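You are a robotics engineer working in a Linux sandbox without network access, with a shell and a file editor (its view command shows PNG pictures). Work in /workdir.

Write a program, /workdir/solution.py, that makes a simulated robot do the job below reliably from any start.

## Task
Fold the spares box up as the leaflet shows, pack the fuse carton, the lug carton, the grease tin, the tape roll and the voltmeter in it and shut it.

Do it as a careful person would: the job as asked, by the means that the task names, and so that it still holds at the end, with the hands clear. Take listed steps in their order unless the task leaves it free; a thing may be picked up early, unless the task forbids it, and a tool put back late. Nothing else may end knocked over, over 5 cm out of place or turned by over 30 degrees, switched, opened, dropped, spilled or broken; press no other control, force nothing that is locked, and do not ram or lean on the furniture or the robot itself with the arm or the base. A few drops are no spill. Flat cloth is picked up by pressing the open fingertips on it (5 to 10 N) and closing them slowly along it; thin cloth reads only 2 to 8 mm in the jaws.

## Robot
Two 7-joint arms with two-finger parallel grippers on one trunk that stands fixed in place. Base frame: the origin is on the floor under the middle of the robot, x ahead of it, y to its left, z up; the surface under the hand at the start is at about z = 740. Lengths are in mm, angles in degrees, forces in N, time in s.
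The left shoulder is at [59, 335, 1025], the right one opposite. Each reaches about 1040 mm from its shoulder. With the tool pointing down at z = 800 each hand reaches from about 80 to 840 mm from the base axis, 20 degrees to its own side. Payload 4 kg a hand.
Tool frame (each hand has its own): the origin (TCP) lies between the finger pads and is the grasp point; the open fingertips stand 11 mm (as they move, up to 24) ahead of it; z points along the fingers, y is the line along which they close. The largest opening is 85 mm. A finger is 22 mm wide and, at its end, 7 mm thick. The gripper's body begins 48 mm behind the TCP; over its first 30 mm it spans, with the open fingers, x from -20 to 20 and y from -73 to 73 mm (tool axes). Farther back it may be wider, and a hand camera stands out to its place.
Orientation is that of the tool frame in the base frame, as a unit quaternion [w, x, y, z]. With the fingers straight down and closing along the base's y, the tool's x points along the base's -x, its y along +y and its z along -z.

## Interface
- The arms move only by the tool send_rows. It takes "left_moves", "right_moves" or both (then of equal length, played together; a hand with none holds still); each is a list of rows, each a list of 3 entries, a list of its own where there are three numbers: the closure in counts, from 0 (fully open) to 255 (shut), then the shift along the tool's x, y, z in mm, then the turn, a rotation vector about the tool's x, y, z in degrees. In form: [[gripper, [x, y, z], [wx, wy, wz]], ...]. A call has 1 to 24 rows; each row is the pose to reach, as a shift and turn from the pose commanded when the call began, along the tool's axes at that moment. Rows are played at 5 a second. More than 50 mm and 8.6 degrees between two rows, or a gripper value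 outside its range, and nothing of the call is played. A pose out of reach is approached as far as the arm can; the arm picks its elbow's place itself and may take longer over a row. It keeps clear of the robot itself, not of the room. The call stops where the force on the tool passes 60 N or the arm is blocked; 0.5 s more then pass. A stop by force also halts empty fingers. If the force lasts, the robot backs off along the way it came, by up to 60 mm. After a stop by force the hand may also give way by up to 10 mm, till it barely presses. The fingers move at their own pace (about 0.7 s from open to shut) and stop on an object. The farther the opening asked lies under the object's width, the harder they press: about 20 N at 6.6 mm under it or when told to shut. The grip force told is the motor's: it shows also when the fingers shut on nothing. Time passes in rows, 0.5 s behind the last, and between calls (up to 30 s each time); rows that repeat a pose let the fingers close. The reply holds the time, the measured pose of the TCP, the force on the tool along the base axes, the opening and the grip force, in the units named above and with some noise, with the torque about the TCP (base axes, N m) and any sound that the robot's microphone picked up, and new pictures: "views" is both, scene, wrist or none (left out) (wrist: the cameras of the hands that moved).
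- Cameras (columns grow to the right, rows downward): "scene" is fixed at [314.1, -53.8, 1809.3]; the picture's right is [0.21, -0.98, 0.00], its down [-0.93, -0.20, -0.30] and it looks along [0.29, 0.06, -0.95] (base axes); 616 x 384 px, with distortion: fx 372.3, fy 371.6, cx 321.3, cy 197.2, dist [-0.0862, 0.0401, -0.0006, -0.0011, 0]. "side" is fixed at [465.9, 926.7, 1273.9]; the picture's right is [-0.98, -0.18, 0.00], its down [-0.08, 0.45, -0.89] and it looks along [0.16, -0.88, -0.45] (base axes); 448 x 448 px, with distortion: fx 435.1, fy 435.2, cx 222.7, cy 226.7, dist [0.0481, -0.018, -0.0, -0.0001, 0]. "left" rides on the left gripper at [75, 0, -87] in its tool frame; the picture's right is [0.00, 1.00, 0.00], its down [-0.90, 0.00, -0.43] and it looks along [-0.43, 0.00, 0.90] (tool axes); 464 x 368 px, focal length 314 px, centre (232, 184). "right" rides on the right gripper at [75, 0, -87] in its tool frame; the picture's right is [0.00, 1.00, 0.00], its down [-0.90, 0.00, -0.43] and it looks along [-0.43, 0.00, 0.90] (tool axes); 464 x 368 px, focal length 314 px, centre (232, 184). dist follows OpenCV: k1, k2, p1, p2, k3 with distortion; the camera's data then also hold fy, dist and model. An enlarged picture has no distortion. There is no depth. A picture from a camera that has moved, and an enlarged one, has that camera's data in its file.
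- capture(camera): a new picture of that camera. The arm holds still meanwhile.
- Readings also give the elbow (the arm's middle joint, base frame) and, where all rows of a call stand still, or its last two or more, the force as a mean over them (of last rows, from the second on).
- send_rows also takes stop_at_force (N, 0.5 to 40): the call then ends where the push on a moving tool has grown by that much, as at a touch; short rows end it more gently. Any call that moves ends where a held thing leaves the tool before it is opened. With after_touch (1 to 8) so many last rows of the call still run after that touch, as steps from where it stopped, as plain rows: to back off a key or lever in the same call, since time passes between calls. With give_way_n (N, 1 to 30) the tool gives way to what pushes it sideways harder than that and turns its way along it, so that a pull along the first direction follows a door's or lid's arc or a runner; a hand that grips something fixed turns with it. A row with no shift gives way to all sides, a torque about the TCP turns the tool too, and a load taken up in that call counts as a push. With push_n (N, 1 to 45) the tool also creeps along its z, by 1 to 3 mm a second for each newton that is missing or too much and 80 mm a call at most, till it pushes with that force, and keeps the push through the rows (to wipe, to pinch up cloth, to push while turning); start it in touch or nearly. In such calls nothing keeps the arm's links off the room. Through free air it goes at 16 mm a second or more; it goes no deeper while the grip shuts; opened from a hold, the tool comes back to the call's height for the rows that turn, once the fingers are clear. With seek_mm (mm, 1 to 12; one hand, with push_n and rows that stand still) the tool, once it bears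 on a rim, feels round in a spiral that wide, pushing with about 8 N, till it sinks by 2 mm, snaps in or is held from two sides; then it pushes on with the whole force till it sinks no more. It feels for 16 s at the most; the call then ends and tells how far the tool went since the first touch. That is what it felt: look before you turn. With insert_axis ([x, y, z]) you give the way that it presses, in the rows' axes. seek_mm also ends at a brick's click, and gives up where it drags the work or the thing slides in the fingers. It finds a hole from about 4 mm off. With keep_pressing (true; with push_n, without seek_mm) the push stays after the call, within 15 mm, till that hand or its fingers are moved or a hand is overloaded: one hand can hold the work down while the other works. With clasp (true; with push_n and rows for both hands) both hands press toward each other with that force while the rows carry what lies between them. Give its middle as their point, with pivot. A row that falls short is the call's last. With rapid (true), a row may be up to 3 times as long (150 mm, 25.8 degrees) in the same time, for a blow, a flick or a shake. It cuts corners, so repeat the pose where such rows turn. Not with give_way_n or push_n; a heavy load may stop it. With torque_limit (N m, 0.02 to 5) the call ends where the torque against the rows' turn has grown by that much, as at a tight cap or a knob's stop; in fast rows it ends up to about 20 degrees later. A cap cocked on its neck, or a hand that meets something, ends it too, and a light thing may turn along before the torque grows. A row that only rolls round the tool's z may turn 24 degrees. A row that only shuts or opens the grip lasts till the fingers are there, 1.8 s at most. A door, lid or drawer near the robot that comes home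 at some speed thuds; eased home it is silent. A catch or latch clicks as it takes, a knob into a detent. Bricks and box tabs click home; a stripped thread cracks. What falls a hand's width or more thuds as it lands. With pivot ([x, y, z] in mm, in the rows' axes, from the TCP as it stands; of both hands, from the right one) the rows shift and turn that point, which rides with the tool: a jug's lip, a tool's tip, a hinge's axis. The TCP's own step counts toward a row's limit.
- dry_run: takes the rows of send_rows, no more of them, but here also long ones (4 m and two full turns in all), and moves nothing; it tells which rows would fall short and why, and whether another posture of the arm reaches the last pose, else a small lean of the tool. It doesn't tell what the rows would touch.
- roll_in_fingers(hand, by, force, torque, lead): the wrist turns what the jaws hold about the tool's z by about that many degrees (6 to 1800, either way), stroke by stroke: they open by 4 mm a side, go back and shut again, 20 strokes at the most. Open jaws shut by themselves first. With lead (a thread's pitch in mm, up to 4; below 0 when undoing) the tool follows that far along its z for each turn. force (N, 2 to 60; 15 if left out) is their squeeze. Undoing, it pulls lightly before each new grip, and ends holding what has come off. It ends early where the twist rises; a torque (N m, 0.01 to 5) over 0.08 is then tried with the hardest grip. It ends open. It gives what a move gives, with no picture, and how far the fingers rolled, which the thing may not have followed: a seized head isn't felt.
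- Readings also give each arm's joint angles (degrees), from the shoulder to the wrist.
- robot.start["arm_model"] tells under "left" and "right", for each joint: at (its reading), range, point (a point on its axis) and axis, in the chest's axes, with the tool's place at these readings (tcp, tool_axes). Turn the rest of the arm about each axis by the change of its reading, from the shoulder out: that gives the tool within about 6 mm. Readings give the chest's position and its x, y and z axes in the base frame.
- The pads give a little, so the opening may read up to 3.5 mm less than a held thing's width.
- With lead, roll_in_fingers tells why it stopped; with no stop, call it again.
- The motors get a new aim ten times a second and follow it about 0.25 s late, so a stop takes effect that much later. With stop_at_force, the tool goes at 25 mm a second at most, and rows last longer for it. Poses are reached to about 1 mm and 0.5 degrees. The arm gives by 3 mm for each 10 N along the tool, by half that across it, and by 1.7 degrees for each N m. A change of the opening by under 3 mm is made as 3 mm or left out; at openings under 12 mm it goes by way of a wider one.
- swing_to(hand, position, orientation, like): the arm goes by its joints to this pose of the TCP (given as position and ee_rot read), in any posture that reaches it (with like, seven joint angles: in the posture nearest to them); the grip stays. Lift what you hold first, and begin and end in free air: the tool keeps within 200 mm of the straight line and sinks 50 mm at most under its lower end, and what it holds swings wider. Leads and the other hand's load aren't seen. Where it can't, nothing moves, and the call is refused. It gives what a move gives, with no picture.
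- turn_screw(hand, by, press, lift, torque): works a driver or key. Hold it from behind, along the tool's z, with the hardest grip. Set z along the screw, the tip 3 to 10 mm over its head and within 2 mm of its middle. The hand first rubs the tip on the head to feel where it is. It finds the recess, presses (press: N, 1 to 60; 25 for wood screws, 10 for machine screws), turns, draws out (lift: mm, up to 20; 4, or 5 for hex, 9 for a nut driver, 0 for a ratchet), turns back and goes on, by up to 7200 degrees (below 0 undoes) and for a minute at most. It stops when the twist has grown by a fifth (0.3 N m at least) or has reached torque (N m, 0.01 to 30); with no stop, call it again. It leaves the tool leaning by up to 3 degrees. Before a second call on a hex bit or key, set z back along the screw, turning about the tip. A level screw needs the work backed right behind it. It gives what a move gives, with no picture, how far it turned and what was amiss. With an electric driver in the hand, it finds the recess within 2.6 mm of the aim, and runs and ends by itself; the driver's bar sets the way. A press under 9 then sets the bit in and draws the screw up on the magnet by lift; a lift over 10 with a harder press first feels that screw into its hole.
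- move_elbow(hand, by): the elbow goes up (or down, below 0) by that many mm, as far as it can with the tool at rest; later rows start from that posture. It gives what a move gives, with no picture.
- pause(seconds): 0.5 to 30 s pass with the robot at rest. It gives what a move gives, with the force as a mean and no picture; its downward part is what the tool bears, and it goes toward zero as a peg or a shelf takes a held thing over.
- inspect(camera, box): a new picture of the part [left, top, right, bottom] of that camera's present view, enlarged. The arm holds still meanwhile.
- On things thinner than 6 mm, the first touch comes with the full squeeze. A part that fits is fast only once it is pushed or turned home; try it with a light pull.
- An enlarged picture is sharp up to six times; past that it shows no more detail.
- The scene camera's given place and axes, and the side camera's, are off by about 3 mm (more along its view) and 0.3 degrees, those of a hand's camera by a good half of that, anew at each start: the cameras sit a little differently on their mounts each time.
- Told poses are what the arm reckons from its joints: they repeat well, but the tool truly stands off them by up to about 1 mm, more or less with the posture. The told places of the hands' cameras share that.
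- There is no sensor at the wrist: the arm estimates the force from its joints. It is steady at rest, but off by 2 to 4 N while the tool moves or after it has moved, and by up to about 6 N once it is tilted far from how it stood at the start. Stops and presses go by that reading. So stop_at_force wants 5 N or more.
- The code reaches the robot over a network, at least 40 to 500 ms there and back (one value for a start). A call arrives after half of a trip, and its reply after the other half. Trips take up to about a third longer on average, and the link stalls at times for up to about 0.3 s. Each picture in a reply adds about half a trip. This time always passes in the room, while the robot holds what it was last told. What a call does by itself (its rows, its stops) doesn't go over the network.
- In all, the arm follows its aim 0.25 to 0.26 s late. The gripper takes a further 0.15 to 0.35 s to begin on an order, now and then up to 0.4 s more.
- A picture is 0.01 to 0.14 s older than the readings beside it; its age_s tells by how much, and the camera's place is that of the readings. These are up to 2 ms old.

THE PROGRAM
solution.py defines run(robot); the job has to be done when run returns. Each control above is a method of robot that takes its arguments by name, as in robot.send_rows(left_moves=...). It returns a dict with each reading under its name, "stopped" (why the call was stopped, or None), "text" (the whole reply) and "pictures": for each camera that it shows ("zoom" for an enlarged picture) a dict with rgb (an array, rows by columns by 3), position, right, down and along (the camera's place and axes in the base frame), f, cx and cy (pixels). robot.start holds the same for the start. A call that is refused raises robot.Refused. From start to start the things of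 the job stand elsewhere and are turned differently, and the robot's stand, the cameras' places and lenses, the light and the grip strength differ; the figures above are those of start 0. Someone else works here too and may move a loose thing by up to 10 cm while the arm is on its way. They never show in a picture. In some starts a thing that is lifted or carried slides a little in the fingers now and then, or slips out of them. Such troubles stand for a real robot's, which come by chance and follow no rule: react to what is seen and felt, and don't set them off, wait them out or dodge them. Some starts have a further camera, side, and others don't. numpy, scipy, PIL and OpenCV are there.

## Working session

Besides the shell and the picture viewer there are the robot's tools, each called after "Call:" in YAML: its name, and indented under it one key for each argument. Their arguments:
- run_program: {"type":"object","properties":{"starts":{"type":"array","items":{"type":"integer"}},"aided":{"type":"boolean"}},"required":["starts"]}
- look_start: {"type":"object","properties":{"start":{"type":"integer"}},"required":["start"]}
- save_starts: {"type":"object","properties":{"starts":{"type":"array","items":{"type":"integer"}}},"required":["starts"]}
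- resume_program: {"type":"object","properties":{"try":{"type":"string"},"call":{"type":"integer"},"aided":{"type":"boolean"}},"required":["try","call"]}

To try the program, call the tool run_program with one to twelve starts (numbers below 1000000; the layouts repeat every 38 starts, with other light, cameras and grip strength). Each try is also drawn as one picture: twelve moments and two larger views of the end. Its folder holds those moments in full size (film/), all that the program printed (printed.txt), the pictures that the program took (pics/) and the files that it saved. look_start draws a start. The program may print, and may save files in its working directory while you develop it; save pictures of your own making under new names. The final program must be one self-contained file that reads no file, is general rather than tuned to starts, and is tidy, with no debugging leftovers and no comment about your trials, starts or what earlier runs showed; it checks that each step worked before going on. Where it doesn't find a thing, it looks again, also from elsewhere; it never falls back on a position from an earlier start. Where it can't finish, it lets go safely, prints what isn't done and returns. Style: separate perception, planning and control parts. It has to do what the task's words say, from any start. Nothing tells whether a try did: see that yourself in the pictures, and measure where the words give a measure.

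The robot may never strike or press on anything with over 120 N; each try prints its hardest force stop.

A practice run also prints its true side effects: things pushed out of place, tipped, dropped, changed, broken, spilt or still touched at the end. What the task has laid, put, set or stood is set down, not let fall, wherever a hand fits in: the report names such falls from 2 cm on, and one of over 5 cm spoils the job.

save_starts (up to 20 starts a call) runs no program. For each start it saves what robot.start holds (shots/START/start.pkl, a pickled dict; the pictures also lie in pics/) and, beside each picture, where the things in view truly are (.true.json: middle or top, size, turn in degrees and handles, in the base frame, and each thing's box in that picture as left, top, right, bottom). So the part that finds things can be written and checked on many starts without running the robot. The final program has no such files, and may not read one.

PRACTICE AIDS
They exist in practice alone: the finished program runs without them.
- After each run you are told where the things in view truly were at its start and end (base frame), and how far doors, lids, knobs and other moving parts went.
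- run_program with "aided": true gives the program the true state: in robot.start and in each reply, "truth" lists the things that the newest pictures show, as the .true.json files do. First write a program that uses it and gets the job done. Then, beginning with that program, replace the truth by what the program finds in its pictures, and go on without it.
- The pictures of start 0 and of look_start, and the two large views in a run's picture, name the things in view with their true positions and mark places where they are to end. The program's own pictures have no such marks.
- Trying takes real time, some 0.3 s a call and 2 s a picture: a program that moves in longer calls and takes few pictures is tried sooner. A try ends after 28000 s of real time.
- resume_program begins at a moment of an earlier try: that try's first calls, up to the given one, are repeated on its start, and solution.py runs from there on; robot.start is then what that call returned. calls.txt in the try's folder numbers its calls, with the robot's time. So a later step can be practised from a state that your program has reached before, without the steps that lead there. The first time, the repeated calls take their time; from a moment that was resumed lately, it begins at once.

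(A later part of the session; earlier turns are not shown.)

```bash
cd /workdir; ls runs/034_start38 | head -50; grep -n "^>" runs/034_start38/log.txt | tail -20; tail -45 runs/034_start38/log.txt | cut -c1-420
```

```text
calls.txt
film
film.png
log.txt
look01.pkl
look02.pkl
look03.pkl
look04.pkl
look05.pkl
look06.pkl
look07.pkl
look08.pkl
look09.pkl
look10.pkl
look11.pkl
look12.pkl
look13.pkl
look14.pkl
look15.pkl
look16.pkl
look17.pkl
look18.pkl
look19.pkl
look20.pkl
look21.pkl
look22.pkl
look23.pkl
look24.pkl
look25.pkl
look26.pkl
look27.pkl
look28.pkl
look29.pkl
look30.pkl
look31.pkl
look32.pkl
look33.pkl
look34.pkl
look35.pkl
look36.pkl
look37.pkl
look38.pkl
look39.pkl
look40.pkl
look41.pkl
look42.pkl
look43.pkl
look44.pkl
pics
printed.txt
52:> fold_side -1
57:> fold_side 1
64:> fold_ear -1 -1
69:> fold_ear -1 1
76:> fold_ear 1 -1
81:> fold_ear 1 1
88:> roll_front_wall
96:> squeeze_front_wall
103:> press_tabs
107:> fold_flap
120:> fold_wing -1 20.5
128:> fold_wing 1 15.7
136:> plan_grasp voltmeter Spot(x=788.0, y=104.0, yaw=88.0) Spot(x=497.5, y=-83.2, yaw=271.2) Spot(x=521.7, y=-142.7, yaw=361.2)
154:> plan_grasp tape roll Spot(x=788.0, y=104.0, yaw=88.0) Spot(x=497.5, y=-83.2, yaw=271.2) Spot(x=521.4, y=-79.7, yaw=271.2)
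172:> plan_grasp grease tin Spot(x=788.0, y=104.0, yaw=88.0) Spot(x=497.5, y=-83.2, yaw=271.2) Spot(x=518.2, y=-22.8, yaw=326.2)
190:> plan_grasp fuse carton Spot(x=788.0, y=104.0, yaw=88.0) Spot(x=497.5, y=-83.2, yaw=271.2) Spot(x=467.4, y=-127.8, yaw=271.2)
208:> plan_grasp lug carton Spot(x=788.0, y=104.0, yaw=88.0) Spot(x=497.5, y=-83.2, yaw=271.2) Spot(x=464.6, y=-41.9, yaw=271.2)
229:> lower_lid 15.5 0
233:> tuck_flap
247:> withdraw
#191 380s send_ L(44,-30,1) F(-0,1,1) op73 j21,-20,58,-37 R(217,20,241) F(1,1,-0) j-83,29,76,64 rfe=90 iw=97 fw=89 wt=82 rs=89 rbe=86 lfe=90 bw=16 ls=89 B497,-83,741/-89/0 
#192 382s send_ L(44,-31,93) F(1,-1,-0) op73 j22,-18,68,-38 R(217,20,241) F(0,1,-0) j-83,29,76,64 wt=82 rfe=90 iw=97 fw=89 rs=89 rbe=86 lfe=90 bw=16 ls=89 B497,-83,741/-89/0 
look35 #193 382s/681 look_at_spare left fuse carton 3.0 (468,-128,91)e(-1,0,0) q85 op 73.0  [0.0]
> plan_grasp lug carton Spot(x=788.0, y=104.0, yaw=88.0) Spot(x=497.5, y=-83.2, yaw=271.2) Spot(x=464.6, y=-41.9, yaw=271.2)
  = (-1, 182.0, 271.2)
#194 387s send_ L(-376,170,83) F(1,-2,0) j-44,38,70,62 R(217,20,241) F(1,1,-1) j-83,29,76,64 rs=89 llw=90 rbe=86 rfe=90 rlw=89 wt=82 lbe=88 ls=89 B497,-83,741/-89/0 
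look36 #195 387s/688 look_at_spare left lug carton 0 (663,296,3)e(-0,1,-0) q80 op 84.0  [0.0]
#196 388s send_ L(-376,173,43) F(1,-1,-1) j-42,39,66,60 R(217,20,241) F(2,1,-0) j-83,29,76,64 rs=89 llw=90 rbe=86 rfe=90 rlw=89 lbe=88 wt=82 ls=89 B497,-83,741/-89/0 
#197 390s send_ L(-376,173,22) F(1,-1,1) j-41,40,64,60 R(217,20,241) F(1,1,-0) j-83,29,76,64 rs=89 llw=90 rbe=86 rfe=90 rlw=89 lbe=88 wt=82 ls=89 B497,-83,741/-89/0 
look37 #198 390s/692 look_at_spare left lug carton 0 (662,296,3)e(-1,1,-0) q72 op 84.0  [0.0]
#199 391s send_ L(-376,172,10) F(-0,-1,1) j-40,40,62,60 R(217,20,241) F(1,1,-0) j-83,29,76,64 rs=89 llw=90 rbe=86 rfe=90 rlw=89 lbe=88 ls=89 wt=82 B497,-83,741/-89/0 
#200 392s send_ L(-376,172,-6) F(1,-1,-0) j-41,42,61,58 R(217,20,241) F(1,1,-0) j-83,29,76,64 rs=89 llw=90 rbe=86 rfe=90 rlw=89 lbe=88 ls=89 wt=82 B497,-83,741/-89/0 
#201 394s send_ L(-376,172,-6) F(2,-1,-0) op70 j-41,42,61,58 R(217,20,241) F(1,1,-0) j-83,29,76,64 rs=89 llw=90 rbe=86 rfe=90 rlw=89 lbe=88 ls=89 wt=82 B497,-83,741/-89/0 
#202 395s send_ L(-376,172,94) F(1,-0,-1) op70 j-43,37,72,62 R(217,20,241) F(1,1,0) j-83,29,76,64 rs=89 rbe=86 llw=90 rfe=90 rlw=89 wt=82 lbe=88 ls=89 B497,-83,741/-89/0 
#203 399s send_ L(-42,-32,67) F(0,-1,-1) op70 j20,-17,56,-30 R(217,20,241) F(1,1,0) j-83,29,76,64 wt=82 lfe=90 iw=97 fw=89 ls=89 lbe=88 rfe=90 bw=16 rs=89 B497,-83,741/-89/0 
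look38 #204 399s/707 look_at_spare left lug carton 69 (463,-41,91)e(-3,1,-0) q80 op 69.9  [0.0]
#205 400s send_ L(-42,-31,54) F(3,-1,0) op70 j20,-18,54,-30 R(217,20,241) F(1,1,0) j-83,29,76,64 wt=82 lfe=90 iw=97 fw=89 ls=89 lbe=88 rfe=90 bw=16 rs=89 B497,-83,741/-89/0 
#206 403s send_ L(-42,-31,-0) F(1,-2,-0) op70 j18,-19,47,-29 R(217,20,241) F(1,1,0) j-83,29,76,64 lfe=90 iw=97 fw=89 wt=82 ls=89 lbe=88 rfe=90 bw=16 rs=89 B497,-83,741/-89/0 
#207 404s send_ L(-42,-31,-0) F(1,-2,0) op77 j18,-19,47,-29 R(217,20,241) F(1,1,0) j-83,29,76,64 lfe=90 iw=97 fw=89 wt=82 ls=89 lbe=88 rfe=90 bw=16 rs=89 B497,-83,741/-89/0 
#208 406s send_ L(-41,-31,94) F(2,-0,-1) op77 j20,-16,59,-32 R(217,20,241) F(1,1,0) j-83,29,76,64 wt=82 lfe=90 iw=97 fw=89 ls=89 lbe=88 rfe=90 bw=16 rs=89 B497,-83,741/-89/0 
look39 #209 406s/717 look_at_spare left lug carton 3.0 (466,-41,91)e(-0,1,0) q80 op 76.8  [0.0]
#210 409s send_ L(-100,61,189) F(2,1,-1) j-69,23,46,51 R(99,62,190) F(2,2,-0) j-81,29,62,62 lbe=88 rbe=86 ls=89 rs=89 llw=90 rlw=89 lfe=90 rfe=90 bw=16 B497,-83,741/-89/0 
look40 #212 409s/725 look_at_box B(498,-83,271)e(1,-0,0) True q69 clicks=2 [0.1]
look41 #214 409s/728 look_into_box ['voltmeter', 'tape roll', 'grease tin', 'fuse carton', 'lug carton'] 79 69 76 81 76 86 84 88 79 81  [0.1]
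> lower_lid 15.5 0
#215 415s send_ L(9,-47,40) F(1,2,5) j25,48,24,-114 R(80,241,10) F(2,2,-2) j-77,31,70,87 wt=84 iw=95 fw=89 rlw=89 rfe=90 lfe=90 lf=58 rs=89 B485,-83,741/-88/0 
#216 420s send_ L(42,75,38) F(1,-0,2) j25,48,24,-114 R(77,162,106) F(0,3,-1) j-78,32,44,67 rbe=86 rlw=89 bw=53 rs=89 l=6 lf=58 lbe=88 rfe=90 iw=95 B383,-27,741/-112/0 
#217 422s send_ L(68,15,121) F(3,1,0) j21,43,37,-110 R(77,162,105) F(1,3,-1) j-78,32,44,67 rlw=89 l=6 lf=58 rs=89 rbe=86 rfe=90 wt=84 iw=95 fw=89 B383,-27,741/-112/0 
> tuck_flap
#218 425s send_ L(30,76,92) F(2,-2,0) op39 j-42,52,58,-2 R(74,164,105) F(1,2,-1) j-78,32,44,67 rlw=89 l=6 rbe=86 bw=53 lf=58 rs=89 llw=90 lbe=88 wt=84 B382,-27,741/-113/0 
#219 427s send_ L(34,75,92) F(2,-2,0) op39 j-42,52,58,-2 R(52,227,125) F(1,2,-1) j-79,29,53,70 lf=59 rlw=89 rbe=86 bw=36 l=3 rs=89 lbe=88 wt=84 llw=90 B383,-25,741/-112/0 
#220 431s send_ L(53,139,92) F(2,-1,2) op39 j-42,52,58,-2 R(12,277,20) F(1,3,-1) j-38,11,39,-20 lf=65 rlw=89 rbe=86 bw=7 llw=90 rs=89 lbe=88 wt=84 B320,3,741/-105/0 
#221 434s send_ L(47,160,54) F(2,-0,1) op39 j-29,70,49,-24 R(12,278,19) F(1,3,-1) j-38,11,39,-20 lf=65 rlw=89 rbe=86 bw=7 llw=90 lbe=88 rs=89 ls=89 B320,3,741/-105/0 
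#222 437s send_ L(54,138,33) F(3,-2,-0) op76 j-45,43,61,12 R(12,278,20) F(1,3,-1) j-38,11,39,-20 lf=64 rlw=89 rbe=86 bw=7 llw=90 lbe=88 rs=89 ls=89 B320,3,741/-105/0 
#223 440s pause L(54,139,34) F(3,-2,-1) op76 j-45,43,61,12 R(12,278,20) F(1,3,-1) j-38,11,39,-20 lf=64 rlw=89 rbe=86 bw=7 llw=90 lbe=88 rs=89 ls=89 B319,3,741/-105/0 
#224 443s send_ L(-58,-16,224) F(1,-1,-1) op76 j-53,34,83,15 R(-18,218,220) F(-0,2,-2) j-48,6,70,-9  B392,-143,1/-121/0  heard: thud, thud
#225 446s send_ L(-223,57,225) F(3,-0,-0) j-74,24,51,48 R(-54,165,225) F(2,2,-2) j-94,39,71,52  B392,-143,1/-121/0 
look42 #227 446s/825 look_at_box B(498,-83,271)e(106,60,32) False q0 bw=16/7 l=-99/-0 lf=59/64 clicks=2 [2.9]
#228 452s send_ L(-206,32,294) F(4,0,-0) j-78,20,57,46 R(-38,140,295) F(1,1,-1) j-99,34,76,49  
look43 #230 452s/838 look_at_box B(498,-83,271)e(106,60,32) False q0 bw=16/7 l=-99/-0 lf=59/64 clicks=2 [3.3]
#231 457s send_ L(-238,83,254) F(3,0,-0) j-74,24,59,49 R(-69,191,254) F(-0,1,-1) j-94,38,77,54  B392,-143,1/-121/0 
look44 #233 457s/850 look_at_box B(498,-83,271)e(106,60,32) False q0 bw=16/7 l=-99/-0 lf=59/64 clicks=2 [3.1]
> withdraw
#234 461s send_ L(-238,83,255) F(3,0,-0) j-74,24,59,49 R(-70,190,254) F(0,1,-1) j-94,38,77,54  B392,-143,1/-121/0 
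#235 462s send_ L(-256,71,282) F(2,-0,0) j-76,23,63,51 R(-51,202,283) F(-1,1,-1) j-95,36,82,56  B392,-143,1/-121/0 
```

```bash
cd /workdir; for r in 034_start38 034_start48 034_start61 034_start39 034_start43 034_start44 034_start46 034_start47 034_start49 034_start50 034_start57; do echo == $r; grep -B4 -A3 "^> lower_lid" runs/$r/log.txt | grep -v look_into | cut -c1-260 | sed -e 's/ r[fb]e=[0-9]*//g; s/ l[fb]e=[0-9]*//g; s/ [lr]s=[0-9]*//g; s/ [lr]lw=[0-9]*//g'; done
```

```text
== 034_start38
look39 #209 406s/717 look_at_spare left lug carton 3.0 (466,-41,91)e(-0,1,0) q80 op 76.8  [0.0]
#210 409s send_ L(-100,61,189) F(2,1,-1) j-69,23,46,51 R(99,62,190) F(2,2,-0) j-81,29,62,62 bw=16 B497,-83,741/-89/0 
look40 #212 409s/725 look_at_box B(498,-83,271)e(1,-0,0) True q69 clicks=2 [0.1]
> lower_lid 15.5 0
#215 415s send_ L(9,-47,40) F(1,2,5) j25,48,24,-114 R(80,241,10) F(2,2,-2) j-77,31,70,87 wt=84 iw=95 fw=89 lf=58 B485,-83,741/-88/0 
#216 420s send_ L(42,75,38) F(1,-0,2) j25,48,24,-114 R(77,162,106) F(0,3,-1) j-78,32,44,67 bw=53 l=6 lf=58 iw=95 B383,-27,741/-112/0 
#217 422s send_ L(68,15,121) F(3,1,0) j21,43,37,-110 R(77,162,105) F(1,3,-1) j-78,32,44,67 l=6 lf=58 wt=84 iw=95 fw=89 B383,-27,741/-112/0 
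== 034_start48
look37 #196 354s/617 look_at_spare left lug carton 3.0 (465,-27,91)e(0,-1,-1) q88 op 77.3  [0.0]
#197 357s send_ L(-99,61,189) F(-1,-0,3) j-57,5,44,66 R(101,61,189) F(-0,1,2) j-77,25,60,64 bw=17 B498,-67,741/-88/0 
look38 #199 357s/622 look_at_box B(499,-69,272)e(1,-2,-0) True q67 clicks=2 [0.2]
> lower_lid 17.7 0
#202 363s send_ L(13,-59,55) F(-6,-4,32) j39,24,18,-93 R(79,228,9) F(-0,1,1) j-74,28,70,88 wt=90 fw=91 iw=89 lf=59 B498,-67,741/-88/0 
#203 368s send_ L(46,61,38) F(-1,-0,1) j38,24,17,-94 R(75,150,104) F(0,0,0) j-75,27,42,70 bw=58 l=4 lf=59 wt=94 iw=85 B402,-14,742/-115/0 
#204 369s send_ L(75,3,121) F(-1,-0,1) j36,30,31,-99 R(74,151,105) F(0,1,1) j-75,27,42,70 l=4 lf=59 wt=94 bw=58 iw=85 B402,-14,742/-115/0 
== 034_start61
look50 #258 488s/825 look_at_spare left lug carton 3.0 (467,-72,90)e(0,-1,-1) q90 op 77.3  [0.0]
#259 492s send_ L(-100,61,189) F(-0,-1,-2) j-65,20,45,51 R(99,61,190) F(3,0,-1) j-67,13,60,77 bw=16 B496,-114,741/-89/0 
look51 #261 492s/833 look_at_box B(497,-115,271)e(1,-1,0) True q72 clicks=2 [0.1]
> lower_lid 16.7 0
#264 498s send_ L(12,-48,41) F(-1,1,2) j25,40,28,-107 R(74,240,11) F(3,2,-2) j-63,15,70,95 wt=83 iw=96 fw=89 lf=59 B485,-115,741/-89/0 
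#265 503s send_ L(43,73,39) F(0,-0,-2) j24,40,27,-107 R(74,161,105) F(2,3,-2) j-67,13,44,86 bw=54 l=5 lf=59 iw=96 B386,-58,741/-114/0 
#266 504s send_ L(72,14,122) F(-0,-1,-2) j22,37,40,-104 R(73,161,106) F(2,3,-2) j-67,13,44,86 l=5 lf=59 wt=83 iw=96 bw=54 B386,-58,741/-114/0 
--
#272 523s pause L(64,139,35) F(1,-0,-1) op76 j-51,48,67,8 R(19,278,20) F(1,2,-1) j-27,-6,39,-4 lf=64 bw=8 B322,-17,741/-106/0 
#273 526s send_ L(73,110,225) F(2,0,-1) op76 j-57,39,87,12 R(171,325,220) F(2,2,0) j-30,-8,72,4 bw=10 lf=59 wt=83 B322,-17,741/-106/0 
#274 529s send_ L(-67,223,226) F(-1,-1,-2) j-79,33,52,39 R(123,283,226) F(3,2,-0) j-98,43,76,52 lf=59 bw=10 wt=83 B322,-17,741/-106/0 
look53 #276 529s/912 look_at_box B(326,-17,253)e(4,0,-1) True q72 bw=10/10 l=0/-1 lf=63/59 clicks=2 [3.3]
> lower_lid 10.0 0.0
#277 538s send_ L(9,-57,40) F(-1,0,0) j-26,100,54,-169 R(76,232,11) F(3,3,-0) j-68,68,19,30 wt=83 iw=96 fw=89 lf=59 B321,-17,746/-106/8 
#278 542s send_ L(41,-90,40) F(-3,-1,-2) j-26,100,54,-169 R(154,-19,136) F(4,1,-1) j-66,34,-9,39  B343,50,1/-78/0  right hand out of reach, approached as far as the arm can: row 16 (row 16: joint 4 at its end (1 is at the shoulder); short by 11.0 mm and 0.0 de
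> withdraw
== 034_start39
look34 #187 376s/677 look_at_spare left lug carton 3.0 (458,-10,91)e(1,-0,0) q89 op 77.2  [0.0]
#188 380s send_ L(-100,61,189) F(2,0,1) j-50,-6,44,76 R(99,61,189) F(-1,0,-0) j-60,4,54,78 bw=17 B486,-50,741/-89/0 
look35 #190 380s/685 look_at_box B(486,-50,271)e(0,-0,0) True q73 clicks=2 [0.2]
> lower_lid 16.7 0
#193 386s send_ L(12,-59,54) F(-4,-4,32) j39,32,15,-101 R(75,228,10) F(-1,1,-1) j-56,7,62,95 wt=91 fw=91 iw=88 lf=59 B486,-50,741/-89/0 
#194 391s send_ L(12,-59,54) F(-4,-3,31) j39,32,15,-101 R(76,5,105) F(-1,3,2) j-62,4,34,89 wt=94 lf=59 fw=91 iw=85 l=56 B486,-50,741/-89/0 
#195 393s send_ L(12,-125,121) F(1,-1,-2) j36,34,30,-104 R(76,6,105) F(-2,2,3) j-62,4,34,89 lf=59 l=56 wt=94 fw=89 iw=85 B486,-50,741/-89/0 
== 034_start43
look44 #228 395s/674 look_at_spare left lug carton 3.0 (469,-13,91)e(-0,0,-1) q81 op 77.2  [0.0]
#229 399s send_ L(-99,62,190) F(-0,1,-0) j-70,22,48,54 R(101,62,190) F(1,2,-1) j-56,1,55,82 bw=16 B498,-53,741/-89/0 
look45 #231 399s/680 look_at_box B(500,-54,271)e(2,-1,0) True q70 clicks=2 [0.1]
> lower_lid 15.7 0
#234 405s send_ L(12,-58,54) F(-6,-2,31) j27,53,21,-118 R(77,230,11) F(1,3,-1) j-54,5,65,96 wt=91 fw=91 iw=88 lf=58 B498,-53,741/-89/0 
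#235 410s send_ L(12,-59,54) F(-6,-2,30) j27,53,21,-118 R(77,6,105) F(-0,6,1) j-60,1,36,92 wt=94 lf=58 fw=91 iw=85 l=56 B499,-53,741/-89/0 
#236 411s send_ L(12,-125,122) F(-2,0,2) j22,47,34,-113 R(78,6,105) F(-0,4,1) j-60,1,36,92 lf=58 l=56 wt=94 fw=89 iw=85 B499,-53,741/-89/0 
== 034_start44
look35 #192 411s/758 look_at_spare left lug carton 3.0 (467,-10,91)e(1,1,1) q90 op 76.8  [0.0]
#193 415s send_ L(-101,62,191) F(-1,-2,-1) j-59,7,46,66 R(98,61,190) F(-1,1,-1) j-58,3,54,79 bw=16 B495,-53,741/-89/0 
look36 #195 415s/767 look_at_box B(497,-52,271)e(2,1,-0) True q65 clicks=2 [0.1]
> lower_lid 15.5 0
#198 422s send_ L(10,-58,55) F(-5,-2,30) j42,23,14,-91 R(76,229,11) F(-2,-0,0) j-54,5,63,96 wt=90 fw=91 iw=89 lf=59 B495,-52,741/-89/0 
#199 427s send_ L(9,-58,54) F(-5,-0,30) j42,23,14,-91 R(75,4,106) F(-3,1,1) j-62,3,35,90 wt=94 lf=59 fw=91 iw=85 l=56 B495,-52,741/-88/0 
#200 429s send_ L(10,-126,123) F(0,1,1) j38,32,28,-100 R(76,6,106) F(-2,0,1) j-62,3,35,90 lf=59 l=56 wt=94 fw=89 iw=85 B495,-52,741/-89/0 
== 034_start46
look39 #205 430s/702 look_at_spare left lug carton 3.0 (467,-24,92)e(1,0,0) q85 op 77.0  [0.0]
#206 435s send_ L(-99,61,191) F(1,-1,0) j-90,50,57,31 R(99,61,190) F(-2,-2,-0) j-72,19,59,69 bw=15 B498,-64,741/-88/0 
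look40 #208 435s/710 look_at_box B(499,-64,272)e(1,0,0) True q74 clicks=2 [0.1]
> lower_lid 16.0 0
#211 442s send_ L(11,-60,55) F(-3,-4,28) j5,68,35,-129 R(80,227,11) F(-3,-4,-0) j-69,22,68,90 wt=89 fw=91 iw=90 lf=59 B498,-63,741/-87/0 
#212 447s send_ L(12,-60,54) F(-2,-4,27) j5,68,35,-130 R(76,3,106) F(-3,-0,1) j-71,21,40,75 wt=92 lf=59 fw=91 iw=87 l=56 B498,-63,741/-87/0 
#213 449s send_ L(10,-126,122) F(2,0,2) j-0,58,46,-122 R(76,4,106) F(-3,-1,1) j-71,21,40,75 lf=59 l=56 wt=92 fw=89 iw=87 B498,-63,741/-87/0 
== 034_start47
look45 #233 400s/722 look_at_spare left lug carton 3.0 (462,-16,92)e(-0,0,-0) q87 op 77.1  [0.0]
#234 403s send_ L(-101,61,189) F(-2,1,2) j-64,13,44,60 R(100,61,190) F(0,0,-2) j-51,-4,55,87 bw=15 B493,-58,741/-88/0 
look46 #236 403s/729 look_at_box B(494,-58,272)e(1,0,0) True q65 clicks=2 [0.2]
> lower_lid 14.0 0
#239 409s send_ L(10,-59,55) F(-5,-3,33) j37,32,18,-102 R(76,229,10) F(2,0,-2) j-48,-2,65,99 wt=90 fw=91 iw=89 lf=58 B493,-58,741/-88/0 
#240 414s send_ L(10,-59,54) F(-5,-2,33) j37,32,18,-102 R(76,5,105) F(0,0,-0) j-56,-7,37,100 wt=94 lf=58 fw=91 iw=85 l=57 B493,-58,741/-88/0 
#241 415s send_ L(9,-125,122) F(-2,1,1) j36,31,31,-100 R(76,6,105) F(-1,1,-1) j-56,-7,37,100 lf=58 l=56 wt=94 fw=89 iw=85 B493,-58,741/-88/0 
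== 034_start49
look44 #229 447s/758 look_at_spare left lug carton 3.0 (460,-55,92)e(-1,0,-0) q77 op 77.2  [0.0]
#230 451s send_ L(-100,59,189) F(1,-0,-3) j-47,-7,42,73 R(101,58,189) F(-1,-0,0) j-74,20,60,70 bw=15 B495,-95,741/-88/0 
look45 #232 451s/766 look_at_box B(492,-96,272)e(-2,-1,-0) True q68 clicks=2 [0.1]
> lower_lid 13.7 0
#235 457s send_ L(11,-63,54) F(-2,-6,29) j40,17,21,-88 R(78,225,10) F(-2,0,-0) j-70,24,69,90 wt=82 fw=91 iw=97 lf=59 B495,-95,741/-88/0 
#236 462s send_ L(11,-64,54) F(-1,-6,29) j40,17,21,-88 R(77,1,104) F(0,2,1) j-72,22,43,77 wt=82 lf=59 fw=91 iw=97 l=58 B496,-95,741/-88/0 
#237 464s send_ L(10,-129,121) F(3,-2,-0) j32,30,35,-99 R(77,1,105) F(-1,1,1) j-72,22,43,77 lf=59 l=57 wt=82 fw=89 iw=97 B496,-95,741/-88/0 
== 034_start50
look42 #216 497s/824 look_at_spare left lug carton 3.0 (463,-8,92)e(-1,0,-1) q81 op 77.1  [0.0]
#217 502s send_ L(-101,61,190) F(0,-1,-2) j-66,15,45,59 R(100,62,189) F(2,-2,1) j-73,21,58,66 bw=14 B496,-49,741/-88/0 
look43 #219 502s/832 look_at_box B(497,-50,272)e(1,-0,0) True q66 clicks=2 [0.1]
> lower_lid 14.2 0
#222 511s send_ L(12,-58,54) F(-6,-3,29) j36,40,17,-108 R(77,229,10) F(2,-0,1) j-70,24,67,88 wt=90 fw=91 iw=89 l=2 lf=59 B496,-48,741/-88/0 
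#223 516s send_ L(12,-58,54) F(-6,-3,29) j36,40,17,-108 R(77,6,105) F(-1,1,3) j-72,23,38,73 wt=94 lf=59 fw=91 iw=85 l=56 B496,-48,741/-88/0 
#224 518s send_ L(11,-126,122) F(-1,-0,-0) j33,37,31,-105 R(76,7,105) F(1,-1,3) j-72,23,39,73 lf=59 l=56 wt=94 fw=89 iw=85 B495,-49,741/-88/0 
== 034_start57
look44 #228 404s/676 look_at_spare left lug carton 3.0 (465,-76,91)e(-1,-1,-1) q85 op 77.1  [0.0]
#229 408s send_ L(-100,60,190) F(1,-1,-2) j-52,1,42,65 R(98,58,190) F(0,-1,2) j-68,14,61,77 bw=14 B495,-117,741/-88/0 
look45 #231 408s/683 look_at_box B(496,-116,272)e(0,1,-0) True q72 clicks=2 [0.1]
> lower_lid 15.2 0
#234 413s send_ L(10,-60,55) F(-6,-7,27) j39,15,25,-87 R(76,228,12) F(-0,-1,2) j-62,15,71,96 wt=86 fw=91 iw=93 lf=58 B495,-116,741/-88/0 
#235 419s send_ L(11,-60,55) F(-5,-6,26) j40,15,25,-87 R(76,4,105) F(-1,-1,5) j-68,14,44,86 wt=90 lf=58 fw=91 iw=90 l=56 B495,-116,741/-88/0 
#236 421s send_ L(10,-127,122) F(-0,-3,-2) j30,29,38,-98 R(76,5,105) F(-0,-0,4) j-67,14,44,86 lf=58 l=56 wt=90 fw=89 iw=89 B495,-116,741/-88/0 
```

```bash
cd /workdir; head -50 runs/034_start51/log.txt | cut -c1-330
```

```text
look1 #0 0s/3 survey B(589,-7,215) v(365,-142,131) t(327,86,90) g(424,210,51) f(425,456,94) l(538,327,124) S[664. 184.  83.]  [1.9]
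#1 8s send_ L(-90,-248,341) F(-1,0,-1) j-82,20,85,62 R(197,161,340) F(-2,-0,-0) j35,-36,93,110  B589,-6,741/-145/0 
#2 12s swing L(-91,-249,340) F(-0,1,0) j-2,-24,88,99 R(197,161,340) F(-2,2,-0) j35,-36,93,110  B589,-6,741/-145/0 
#3 14s swing L(-90,-249,340) F(-1,1,0) j-2,-24,88,99 R(197,161,341) F(-1,-0,-1) j0,-25,88,100  B589,-6,741/-145/0 
#4 16s send_ L(-90,-249,340) F(-1,1,0) j-2,-24,88,99 R(197,160,340) F(-1,0,-1) j0,-25,88,100  B589,-6,741/-145/0 
look2 #7 16s/25 survey B(590,-6,215)e(0,-0,0) v(367,-141,131)e(1,1,0) t(327,85,26)e(-1,-1,0) g(426,208,180)e(-0,-1,0) f(424,454,94)e(-1,-1,-1) l(538,327,124)e(0,-1,-0) S[664. 184.  83.]  [1.0]
> plan_route Spot(x=589.5, y=-6.2, yaw=215.1) Spot(x=664.0, y=184.0, yaw=83.0)
  = [Spot(x=589.5, y=-6.2, yaw=215.1), Spot(x=495, y=-90, yaw=-90.0)]
> parking voltmeter Spot(x=664.0, y=184.0, yaw=83.0)
  = Spot(x=327.1, y=-280.0, yaw=131.1)
> plan_grasp voltmeter Spot(x=664.0, y=184.0, yaw=83.0) Spot(x=589.5, y=-6.2, yaw=215.1) Spot(x=327.1, y=-280.0, yaw=131.1)
  = (1, 401.1, 401.1)
#8 21s send_ L(-119,-291,240) F(-2,-1,0) j-1,-25,75,112 R(261,-16,92) F(0,-0,-1) op50 j-26,17,40,83  B589,-6,741/-145/0 
look3 #9 21s/32 look_at_spare right voltmeter 0 (367,-141,131)e(1,1,-0) q75 op 50.5  [0.0]
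#10 22s send_ L(-119,-290,240) F(-1,1,-1) j-1,-25,75,112 R(260,-17,52) F(-0,-0,0) op50 j-22,21,33,79  B589,-6,741/-145/0 
#11 24s send_ L(-119,-290,240) F(-1,1,-1) j-1,-25,75,112 R(260,-17,32) F(-0,1,-0) op50 j-20,23,29,77  B589,-6,741/-145/0 
look4 #12 24s/37 look_at_spare right voltmeter 0 (367,-141,131)e(1,1,-0) q72 op 49.9  [0.0]
#13 25s send_ L(-119,-290,240) F(-1,1,-1) j-1,-25,75,112 R(259,-17,29) F(-0,-0,-0) op50 j-20,23,29,77  B589,-6,741/-145/0 
#14 27s send_ L(-119,-290,240) F(-1,1,-1) j-1,-25,75,112 R(259,-17,3) F(0,-1,1) op50 j-17,25,24,75  B589,-6,741/-145/0 
#15 29s send_ L(-119,-290,240) F(-1,1,-1) j-1,-25,75,112 R(259,-17,3) F(0,-0,1) op36 j-17,25,24,75  B589,-6,741/-145/0 
#16 30s send_ L(-119,-290,240) F(-0,-0,0) j-1,-25,75,112 R(259,-17,95) F(-0,0,-1) op36 j-27,17,41,82  B589,-6,741/-145/0 
#17 32s send_ L(-119,-290,240) F(-1,1,1) j-1,-25,75,112 R(372,74,74) F(-0,-0,-0) op36 j-27,18,29,101  B589,-6,741/-145/0 
look5 #18 32s/50 look_at_spare right voltmeter 69 (329,-280,131)e(2,-0,-0) q64 op 36.0  [0.0]
#19 33s send_ L(-119,-290,240) F(-1,0,-0) j-1,-25,75,112 R(373,75,29) F(-1,-1,0) op36 j-16,25,18,95  B589,-6,741/-145/0 
#20 35s send_ L(-119,-290,240) F(-1,-0,-0) j-1,-25,75,112 R(372,74,4) F(0,1,0) op36 j-11,28,12,92  B589,-6,741/-145/0 
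#21 36s send_ L(-119,-290,240) F(-1,-0,-0) j-1,-25,75,112 R(372,74,4) F(0,1,0) op43 j-11,28,12,92  B589,-6,741/-145/0 
#22 38s send_ L(-119,-290,240) F(-1,0,1) j-1,-25,75,112 R(372,74,95) F(-0,-1,1) op43 j-29,15,34,104  B589,-6,741/-145/0 
look6 #23 38s/61 look_at_spare right voltmeter 0 (328,-279,131)e(1,1,0) q76 op 42.8  [0.0]
#24 41s send_ L(-90,-249,340) F(-1,1,1) j-2,-24,87,99 R(196,160,340) F(-1,-0,-1) j0,-25,87,100  B589,-6,741/-145/0 
look7 #27 41s/69 survey B(589,-6,215)e(0,0,-0) t(327,86,45)e(-1,-0,0) g(425,208,90)e(-1,-1,-0) f(424,454,94)e(-1,-1,-1) l(538,327,123)e(-0,-1,-1) v(327,-277,130)e(0,3,-1) S[664. 184.  83.]  [1.0]
> slide_blank Spot(x=589.2, y=-5.7, yaw=214.8) Spot(x=535.9, y=-44.6, yaw=242.4)
#28 47s send_ L(-168,55,9) F(-3,-1,-1) j-23,23,70,117 R(167,55,8) F(-0,0,-1) j23,-25,38,34  B589,-6,741/-145/0 
#29 52s send_ L(-168,54,30) F(-0,-0,0) j-19,18,67,86 R(166,56,30) F(-0,0,1) j16,-16,39,63  B536,-45,742/-118/0 
#30 54s send_ L(-253,-153,340) F(0,-0,2) j-8,-22,86,97 R(188,82,340) F(-1,2,-1) j7,-27,88,102  B536,-45,742/-118/0 
look8 #33 54s/98 survey B(537,-46,242)e(1,-0,0) t(327,86,45)e(-1,-0,0) g(426,208,135)e(-0,-1,0) f(424,454,94)e(-1,-1,-1) l(538,327,124)e(0,-1,0) v(327,-277,131)e(-0,3,0) S[664. 184.  83.]  [0.9]
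> slide_blank Spot(x=537.0, y=-45.5, yaw=242.2) Spot(x=495.0, y=-89.9, yaw=270.0)
#34 60s send_ L(-168,55,8) F(1,-0,1) j-14,14,65,88 R(167,56,8) F(-1,0,1) j24,-27,39,72  B536,-45,742/-118/0 
#35 64s send_ L(-167,56,30) F(1,0,-0) j-8,8,50,57 R(167,57,31) F(0,-1,0) j18,-17,44,96  B494,-90,742/-90/0 
#36 66s send_ L(-340,26,340) F(-1,0,2) j-17,-18,85,94 R(160,27,340) F(-1,0,-1) j16,-30,90,104  B494,-90,742/-90/0 
look9 #39 66s/119 survey B(494,-92,270)e(0,-2,0) t(328,85,45)e(-0,-1,0) g(425,208,90)e(-1,-1,-0) f(424,454,95)e(-1,-1,-0) l(538,327,124)e(0,-1,-0) v(327,-277,131)e(0,3,-0) S[664. 184.  83.]  [0.9]
#40 71s send_ L(-98,60,190) F(-1,2,2) j-25,-28,49,90 R(102,60,190) F(-0,2,-2) j10,-46,71,122  B494,-90,742/-90/0 
look10 #42 71s/125 calibrate {-1: array([-0.6,  0.5,  0. ]), 1: array([-1.2,  1.5,  0. ])}  [0.0]
#43 72s send_ L(-98,60,190) F(-1,2,2) j-25,-28,49,90 R(102,60,190) F(-0,2,-2) j10,-46,71,122  B494,-90,742/-90/0 
look11 #45 72s/129 look_at_box B(494,-91,270)e(-0,-1,0) True q73 ls=0/-0 rs=-1/-0 clicks=0 [0.2]
> tilt_by_edge
#46 76s send_ L(-92,-0,11) F(-5,-2,27) j-41,-38,17,122 R(171,29,8) F(0,0,-0) j22,-24,39,103  B494,-90,742/-90/0 
#47 81s send_ L(-92,-0,11) F(-5,-1,26) j-41,-38,16,122 R(122,29,118) F(1,1,0) j27,-18,56,92  B494,-91,741/-90/0 
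#48 87s send_ L(-92,-0,11) F(-5,-1,26) j-41,-38,16,122 R(176,29,2) F(1,0,-1) j22,-25,38,104  B494,-91,742/-90/0 
#49 89s send_ L(-99,59,191) F(-2,2,-2) j-24,-29,49,91 R(101,60,190) F(0,1,-2) j11,-47,72,122  B494,-90,742/-90/0 
look12 #51 89s/166 look_at_box B(494,-91,270)e(-0,-1,0) True q74 ls=0/1 rs=0/-0 clicks=0 [0.2]
```

```bash
cd /workdir; sed -n 50,110p runs/034_start51/log.txt | cut -c1-230; for r in 034_start38 034_start48 034_start61 034_start39 034_start43 034_start44 034_start46 034_start47 034_start49 034_start50 034_start57 032_start1 032_start2 032_start3 032_start7; do echo == $r; grep -A3 "^> tilt_by_edge" runs/$r/log.txt | cut -c1-200; done
```

```text
look12 #51 89s/166 look_at_box B(494,-91,270)e(-0,-1,0) True q74 ls=0/1 rs=0/-0 clicks=0 [0.2]
> tilt_by_edge
#52 92s send_ L(-92,-0,10) F(-6,-2,28) j-40,-38,17,122 R(171,29,8) F(0,-0,0) j22,-25,39,103  B494,-90,742/-90/0 
#53 98s send_ L(-93,-0,10) F(-6,-2,27) j-40,-38,17,122 R(122,30,118) F(1,-0,-0) j27,-18,56,92  B494,-91,741/-90/0 
#54 103s send_ L(-93,-0,10) F(-6,-2,27) j-40,-38,17,122 R(177,30,2) F(-0,1,-1) j22,-26,38,105  B494,-91,742/-90/0 
#55 106s send_ L(-101,59,190) F(-0,0,-0) j-24,-29,49,92 R(101,60,191) F(-1,1,-1) j12,-47,72,123  B494,-91,742/-90/0 
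look13 #57 106s/195 look_at_box B(494,-91,270)e(0,-0,0) True q75 ls=0/0 rs=0/-0 clicks=0 [0.2]
> tilt_by_edge
#58 109s send_ L(-93,0,10) F(-5,-3,28) j-40,-38,17,121 R(170,30,7) F(-0,-1,0) j22,-25,39,104  B494,-91,742/-90/0 
#59 114s send_ L(-93,1,10) F(-5,-3,27) j-40,-38,17,121 R(121,30,118) F(-1,2,-1) j29,-20,56,94  B494,-91,741/-90/0 
#60 120s send_ L(-92,-1,11) F(-5,-3,27) j-40,-38,17,121 R(177,29,3) F(-0,1,-1) j22,-25,38,105  B495,-91,742/-90/0 
#61 122s send_ L(-100,59,191) F(1,1,1) j-24,-29,49,91 R(100,59,191) F(-0,1,-1) j12,-47,72,123  B495,-91,742/-90/0 
look14 #63 122s/227 look_at_box B(494,-92,270)e(-0,-1,0) True q76 ls=1/1 rs=0/-0 clicks=0 [0.2]
> tilt_by_edge
#64 126s send_ L(-92,-1,10) F(-6,-2,28) j-40,-40,16,123 R(171,29,8) F(1,-0,-0) j24,-26,39,104  B495,-91,742/-90/0 
#65 131s send_ L(-93,-0,10) F(-6,-2,27) j-40,-40,16,123 R(121,29,118) F(1,-0,-0) j29,-19,55,93 ls=2 B495,-92,741/-90/0 
#66 137s send_ L(-93,-0,10) F(-6,-2,27) j-40,-40,16,123 R(176,30,3) F(1,0,-0) j23,-26,39,106 ls=2 B495,-92,742/-90/0 
#67 139s send_ L(-101,59,190) F(0,1,1) j-24,-29,49,92 R(100,60,191) F(-1,1,-1) j13,-47,72,123 ls=2 B495,-92,742/-90/0 
look15 #69 139s/264 look_at_box B(495,-93,270)e(0,-1,0) True q75 ls=1/2 rs=0/-0 clicks=0 [0.2]
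> tilt_by_edge
#70 143s send_ L(-93,0,10) F(-4,-2,28) j-40,-39,17,122 R(170,30,8) F(-1,1,1) j24,-26,40,105 ls=2 B495,-92,742/-90/0 
#71 148s send_ L(-94,1,10) F(-5,-1,28) j-40,-39,17,122 R(120,30,118) F(1,-0,-0) j29,-19,56,93 ls=2 B495,-93,741/-90/0 
#72 154s send_ L(-94,1,10) F(-4,-1,28) j-40,-39,17,122 R(176,30,2) F(1,-0,0) j23,-26,39,106 ls=2 B495,-93,742/-90/0 
#73 156s send_ L(-101,60,191) F(1,2,1) j-23,-30,50,92 R(99,60,191) F(-1,1,-2) j14,-47,73,123 ls=2 B495,-93,742/-90/0 
look16 #75 156s/299 look_at_box B(495,-94,270)e(0,-1,0) True q76 ls=2/2 rs=-0/-0 clicks=0 [0.2]
> tilt_by_edge
#76 159s send_ L(-92,0,10) F(-7,-3,28) j-39,-42,17,124 R(170,30,8) F(0,-0,0) j24,-27,39,106 ls=2 B495,-93,742/-90/0 
#77 165s send_ L(-92,0,10) F(-6,-2,28) j-39,-42,17,124 R(121,30,118) F(0,-0,0) j29,-20,56,94 ls=2 B495,-93,741/-90/0 
#78 170s send_ L(-93,-1,10) F(-6,-2,28) j-39,-42,17,124 R(176,29,3) F(-0,1,-1) j24,-27,39,107 ls=2 B496,-94,742/-90/0 
#79 173s send_ L(-100,60,191) F(-0,2,-1) j-24,-30,49,92 R(101,60,191) F(-1,1,-0) j15,-48,73,124 ls=2 B495,-93,742/-90/0 
look17 #81 173s/331 look_at_box B(495,-94,270)e(0,-1,0) True q74 ls=2/2 rs=-0/-0 clicks=0 [0.2]
> tilt_by_edge
#82 176s send_ L(-93,-0,11) F(-4,-2,26) j-40,-40,17,123 R(170,30,8) F(0,-1,0) j25,-27,40,106 ls=2 B495,-93,742/-90/0 
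#83 182s send_ L(-92,-0,11) F(-5,-1,28) j-40,-40,17,123 R(121,30,118) F(1,0,-0) j30,-20,56,94 ls=2 B495,-93,741/-90/0 
#84 187s send_ L(-93,-1,11) F(-5,-1,28) j-40,-40,17,123 R(176,30,3) F(-0,-1,0) j24,-27,39,107 ls=2 B496,-94,742/-90/0 
#85 190s send_ L(-100,60,190) F(-1,1,0) j-23,-30,49,92 R(100,61,191) F(-0,2,-0) j15,-48,73,124 ls=2 B495,-93,742/-90/0 
look18 #87 190s/366 look_at_box B(496,-94,270)e(0,-1,0) True q76 ls=2/2 rs=-0/-0 clicks=0 [0.2]
> tilt_by_edge
#88 193s send_ L(-92,-1,11) F(-5,-1,25) j-40,-41,17,124 R(171,29,9) F(-1,-1,-1) j24,-27,40,106 ls=2 B496,-93,742/-90/0 
#89 198s send_ L(-93,-1,11) F(-5,-1,25) j-40,-41,17,124 R(121,29,119) F(-0,-0,0) j31,-21,56,95 ls=2 B496,-94,741/-90/0 
#90 204s send_ L(-93,-0,11) F(-6,-1,25) j-40,-41,16,124 R(176,29,3) F(0,-0,-0) j24,-28,39,107 ls=2 B496,-94,742/-90/0 
#91 206s send_ L(-101,59,191) F(-0,-0,-1) j-22,-30,49,91 R(100,60,191) F(-0,0,-1) j14,-48,73,124 ls=2 B496,-94,742/-90/0 
look19 #93 206s/396 look_at_box B(496,-95,270)e(-0,-1,0) True q75 ls=2/2 rs=-1/-0 clicks=0 [0.2]
> withdraw
#94 208s send_ L(-101,59,191) F(-0,-0,-1) j-22,-30,49,91 R(100,60,191) F(-0,0,-1) j14,-48,73,124 ls=2 B496,-94,742/-90/0 
#95 209s send_ L(-122,59,218) F(-0,3,1) j-23,-30,54,92 R(121,60,219) F(-0,1,-2) j17,-47,78,123 ls=2 B496,-94,742/-90/0 
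== 034_start38
> tilt_by_edge
#40 60s send_ L(-94,0,10) F(-1,-3,23) j-27,-61,26,141 R(169,29,7) F(0,1,2) j10,-11,37,90  B495,-80,741/-90/0 
#41 66s send_ L(-84,1,10) F(-3,-3,24) j-27,-61,26,140 R(139,30,119) F(10,-0,2) j13,-8,55,82 ls=27 rs=7 bw=7 fw=3 B494,-69,788/-90/27 
#42 71s send_ L(-94,0,10) F(-1,-2,23) j-27,-61,26,141 R(177,29,2) F(-0,1,-1) j10,-12,36,92 ls=15 B495,-80,742/-90/0 
== 034_start48
> tilt_by_edge
#19 27s send_ L(-93,0,10) F(-6,-4,28) j-31,-53,25,137 R(170,29,8) F(-0,1,-0) j17,-19,38,94  B494,-60,742/-90/0 
#20 32s send_ L(-83,0,10) F(-8,-4,28) j-31,-53,25,137 R(139,29,118) F(10,-2,4) j23,-15,56,85 ls=27 rs=6 bw=8 fw=3 B494,-49,788/-90/27 
#21 37s send_ L(-93,0,10) F(-5,-2,26) j-31,-53,24,137 R(176,29,2) F(-1,-0,0) j18,-21,38,97 ls=15 B494,-60,742/-90/0 
== 034_start61
> tilt_by_edge
#91 143s send_ L(-92,2,11) F(-6,-5,23) j-40,-40,16,122 R(171,31,8) F(1,0,1) j14,-16,37,98  B494,-109,742/-90/0 
#92 148s send_ L(-81,2,11) F(-8,-5,24) j-40,-40,16,122 R(140,31,118) F(9,-0,2) j18,-11,54,88 ls=28 rs=5 bw=8 fw=3 B494,-97,788/-90/27 
#93 154s send_ L(-93,2,11) F(-6,-3,22) j-40,-40,16,122 R(177,30,2) F(1,0,0) j14,-16,36,99 ls=16 B495,-109,741/-90/0 
== 034_start39
> tilt_by_edge
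#19 30s send_ L(-95,-0,10) F(-4,-5,26) j-24,-64,29,147 R(168,30,7) F(-3,0,0) j26,-28,40,101  B483,-51,742/-90/0 
#20 35s send_ L(-84,0,10) F(-6,-5,27) j-24,-64,29,147 R(139,30,119) F(10,-2,2) j32,-21,57,89 ls=27 rs=7 bw=8 fw=3 B483,-39,788/-90/27 
#21 41s send_ L(-95,-1,10) F(-4,-4,26) j-24,-64,29,147 R(175,29,3) F(-2,2,-0) j25,-28,39,102 ls=15 B484,-51,742/-90/0 
== 034_start43
> tilt_by_edge
#60 71s send_ L(-91,3,11) F(-3,0,25) j-34,-48,23,133 R(171,32,8) F(-0,0,2) j13,-14,38,89  B492,-49,742/-90/0 
#61 76s send_ L(-82,3,11) F(-6,1,27) j-34,-48,23,133 R(140,32,118) F(8,-1,3) j16,-10,55,80 ls=27 rs=6 bw=8 fw=3 B492,-38,787/-90/27 
#62 82s send_ L(-91,3,11) F(-3,2,25) j-34,-48,23,133 R(178,31,2) F(-0,2,-1) j12,-14,37,90 ls=17 B492,-49,741/-90/0 
== 034_start44
> tilt_by_edge
#19 31s send_ L(-94,2,11) F(-4,-4,27) j-22,-63,31,145 R(170,31,7) F(-0,-1,1) j23,-25,40,98  B492,-50,742/-90/0 
#20 37s send_ L(-95,1,10) F(-4,-3,26) j-22,-63,31,145 R(119,33,118) F(0,-0,0) j28,-19,57,87 ls=5 B492,-51,741/-91/0 
#21 43s send_ L(-95,2,10) F(-3,-3,26) j-22,-63,31,145 R(174,34,2) F(-2,-1,0) j23,-26,39,99 ls=5 B492,-51,742/-91/0 
--
> tilt_by_edge
#25 49s send_ L(-94,1,10) F(-6,-4,28) j-22,-62,31,145 R(169,33,7) F(-1,1,0) j24,-27,40,100 ls=5 B492,-51,742/-91/0 
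#26 55s send_ L(-82,1,11) F(-7,-5,29) j-22,-62,31,144 R(139,33,118) F(8,-1,3) j30,-20,57,88 ls=27 rs=6 bw=8 fw=3 B492,-39,788/-91/27 
#27 60s send_ L(-93,2,10) F(-5,-3,28) j-22,-62,31,145 R(177,29,2) F(-0,2,1) j23,-26,39,100 ls=17 B493,-51,741/-90/0 
== 034_start46
> tilt_by_edge
#38 59s send_ L(-93,0,10) F(-2,-7,26) j-4,-77,44,153 R(170,30,8) F(1,0,0) j13,-14,38,91  B496,-60,742/-90/0 
#39 64s send_ L(-83,1,10) F(-5,-6,26) j-4,-77,44,153 R(139,30,119) F(11,-2,4) j17,-11,55,82 ls=28 rs=6 bw=8 fw=3 B496,-49,788/-90/27 
#40 70s send_ L(-93,0,10) F(-2,-4,24) j-4,-77,44,153 R(176,29,2) F(0,-2,0) j13,-15,37,92 ls=16 B497,-60,742/-90/0 
== 034_start47
> tilt_by_edge
#65 83s send_ L(-95,1,10) F(-7,-2,27) j-34,-48,23,134 R(169,30,7) F(-0,1,-2) j17,-19,39,94  B493,-51,742/-90/0 
#66 88s send_ L(-83,2,10) F(-8,-3,28) j-34,-48,23,134 R(139,31,119) F(12,-2,3) j23,-15,56,85 ls=27 rs=7 bw=7 fw=3 B492,-39,787/-90/27 
#67 94s send_ L(-94,1,10) F(-6,-2,28) j-34,-48,23,134 R(176,30,2) F(0,1,-2) j18,-21,38,96 ls=14 B493,-51,742/-90/0 
== 034_start49
> tilt_by_edge
#60 88s send_ L(-94,-1,10) F(-2,-2,20) j-29,-61,24,140 R(169,28,8) F(1,1,2) j10,-11,37,91  B496,-90,742/-90/0 
#61 94s send_ L(-84,-1,10) F(-4,-3,21) j-29,-61,24,140 R(139,29,119) F(10,-1,3) j13,-8,54,83 ls=27 rs=7 fw=3 bw=7 B496,-79,788/-90/27 
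#62 100s send_ L(-94,-2,10) F(-2,-2,21) j-29,-61,24,140 R(176,28,2) F(-2,1,1) j10,-12,36,92 ls=15 B497,-90,742/-90/0 
== 034_start50
> tilt_by_edge
#39 69s send_ L(-92,-0,10) F(-4,-4,22) j-21,-63,32,146 R(171,30,8) F(-1,0,1) j19,-21,39,94  B494,-40,742/-90/0 
#40 75s send_ L(-82,-0,11) F(-6,-5,25) j-21,-63,32,146 R(139,30,118) F(10,-1,3) j24,-16,56,84 ls=27 rs=6 fw=3 bw=8 B494,-29,788/-90/27 
#41 81s send_ L(-92,-1,10) F(-4,-3,23) j-21,-63,32,146 R(178,29,2) F(-0,-2,0) j19,-21,38,95 ls=18 B495,-40,741/-90/0 
== 034_start57
> tilt_by_edge
#61 80s send_ L(-94,2,10) F(-4,-4,22) j-30,-60,23,138 R(169,29,8) F(-1,0,1) j9,-10,36,92  B494,-110,742/-90/0 
#62 86s send_ L(-83,2,10) F(-6,-4,22) j-30,-60,23,138 R(139,29,119) F(9,-2,4) j12,-7,53,84 ls=27 rs=7 bw=7 fw=3 B494,-98,788/-90/27 
#63 91s send_ L(-94,1,10) F(-4,-3,22) j-30,-60,23,138 R(175,29,2) F(0,1,0) j8,-9,35,92 ls=15 B495,-110,742/-90/0 
== 032_start1
> tilt_by_edge
#19 26s send_ L(-95,-0,10) F(-4,-6,24) j-4,-76,44,152 R(168,29,8) F(-0,2,-1) j8,-9,37,86  B497,-61,742/-90/0 
#20 31s send_ L(-84,-0,10) F(-5,-6,24) j-4,-76,44,152 R(139,29,118) F(10,-2,2) j11,-7,55,78 ls=27 rs=7 bw=7 fw=3 B497,-49,788/-90/27 
#21 37s send_ L(-95,-1,10) F(-2,-5,24) j-4,-76,44,152 R(174,29,3) F(-1,1,-2) j9,-10,37,88 ls=15 B498,-61,742/-90/0 
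== 032_start2
> tilt_by_edge
#82 106s send_ L(-93,-2,10) F(-6,-5,26) j-19,-66,33,147 R(170,29,8) F(-0,-2,0) j8,-9,38,85  B496,-51,742/-90/0 
#83 112s send_ L(-82,-1,11) F(-7,-6,27) j-19,-66,33,147 R(139,30,118) F(9,-2,4) j9,-5,55,76 ls=27 rs=6 fw=3 bw=8 B496,-39,788/-90/27 
#84 117s send_ L(-93,-1,10) F(-6,-4,26) j-19,-66,33,147 R(176,29,2) F(-1,-1,0) j7,-8,36,85 ls=17 B496,-51,741/-90/0 
== 032_start3
> tilt_by_edge
#76 126s send_ L(-94,-0,10) F(-3,-3,26) j-34,-53,22,138 R(168,31,7) F(-0,0,0) j15,-17,37,92  B484,-51,742/-90/0 
#77 132s send_ L(-83,0,10) F(-7,-4,26) j-33,-53,22,138 R(139,32,118) F(11,0,3) j19,-12,55,82 ls=27 rs=7 bw=7 fw=3 B484,-39,788/-90/27 
#78 138s send_ L(-94,1,10) F(-4,-3,25) j-34,-53,22,138 R(176,28,2) F(-1,-0,-1) j14,-17,36,93 ls=14 B485,-51,742/-89/0 
== 032_start7
> tilt_by_edge
#41 71s send_ L(-93,-0,11) F(-6,-6,25) j-31,-63,20,134 R(170,30,8) F(1,1,2) j8,-8,36,99  B496,-170,742/-90/0 
#42 77s send_ L(-81,-0,11) F(-9,-6,27) j-31,-63,20,134 R(139,30,119) F(10,1,2) j12,-7,52,92 ls=28 rs=6 fw=3 bw=8 B496,-158,788/-90/28 
#43 83s send_ L(-93,-1,10) F(-6,-4,25) j-31,-63,20,134 R(175,30,3) F(-1,1,0) j8,-9,35,101 ls=18 B497,-171,741/-90/0 
```

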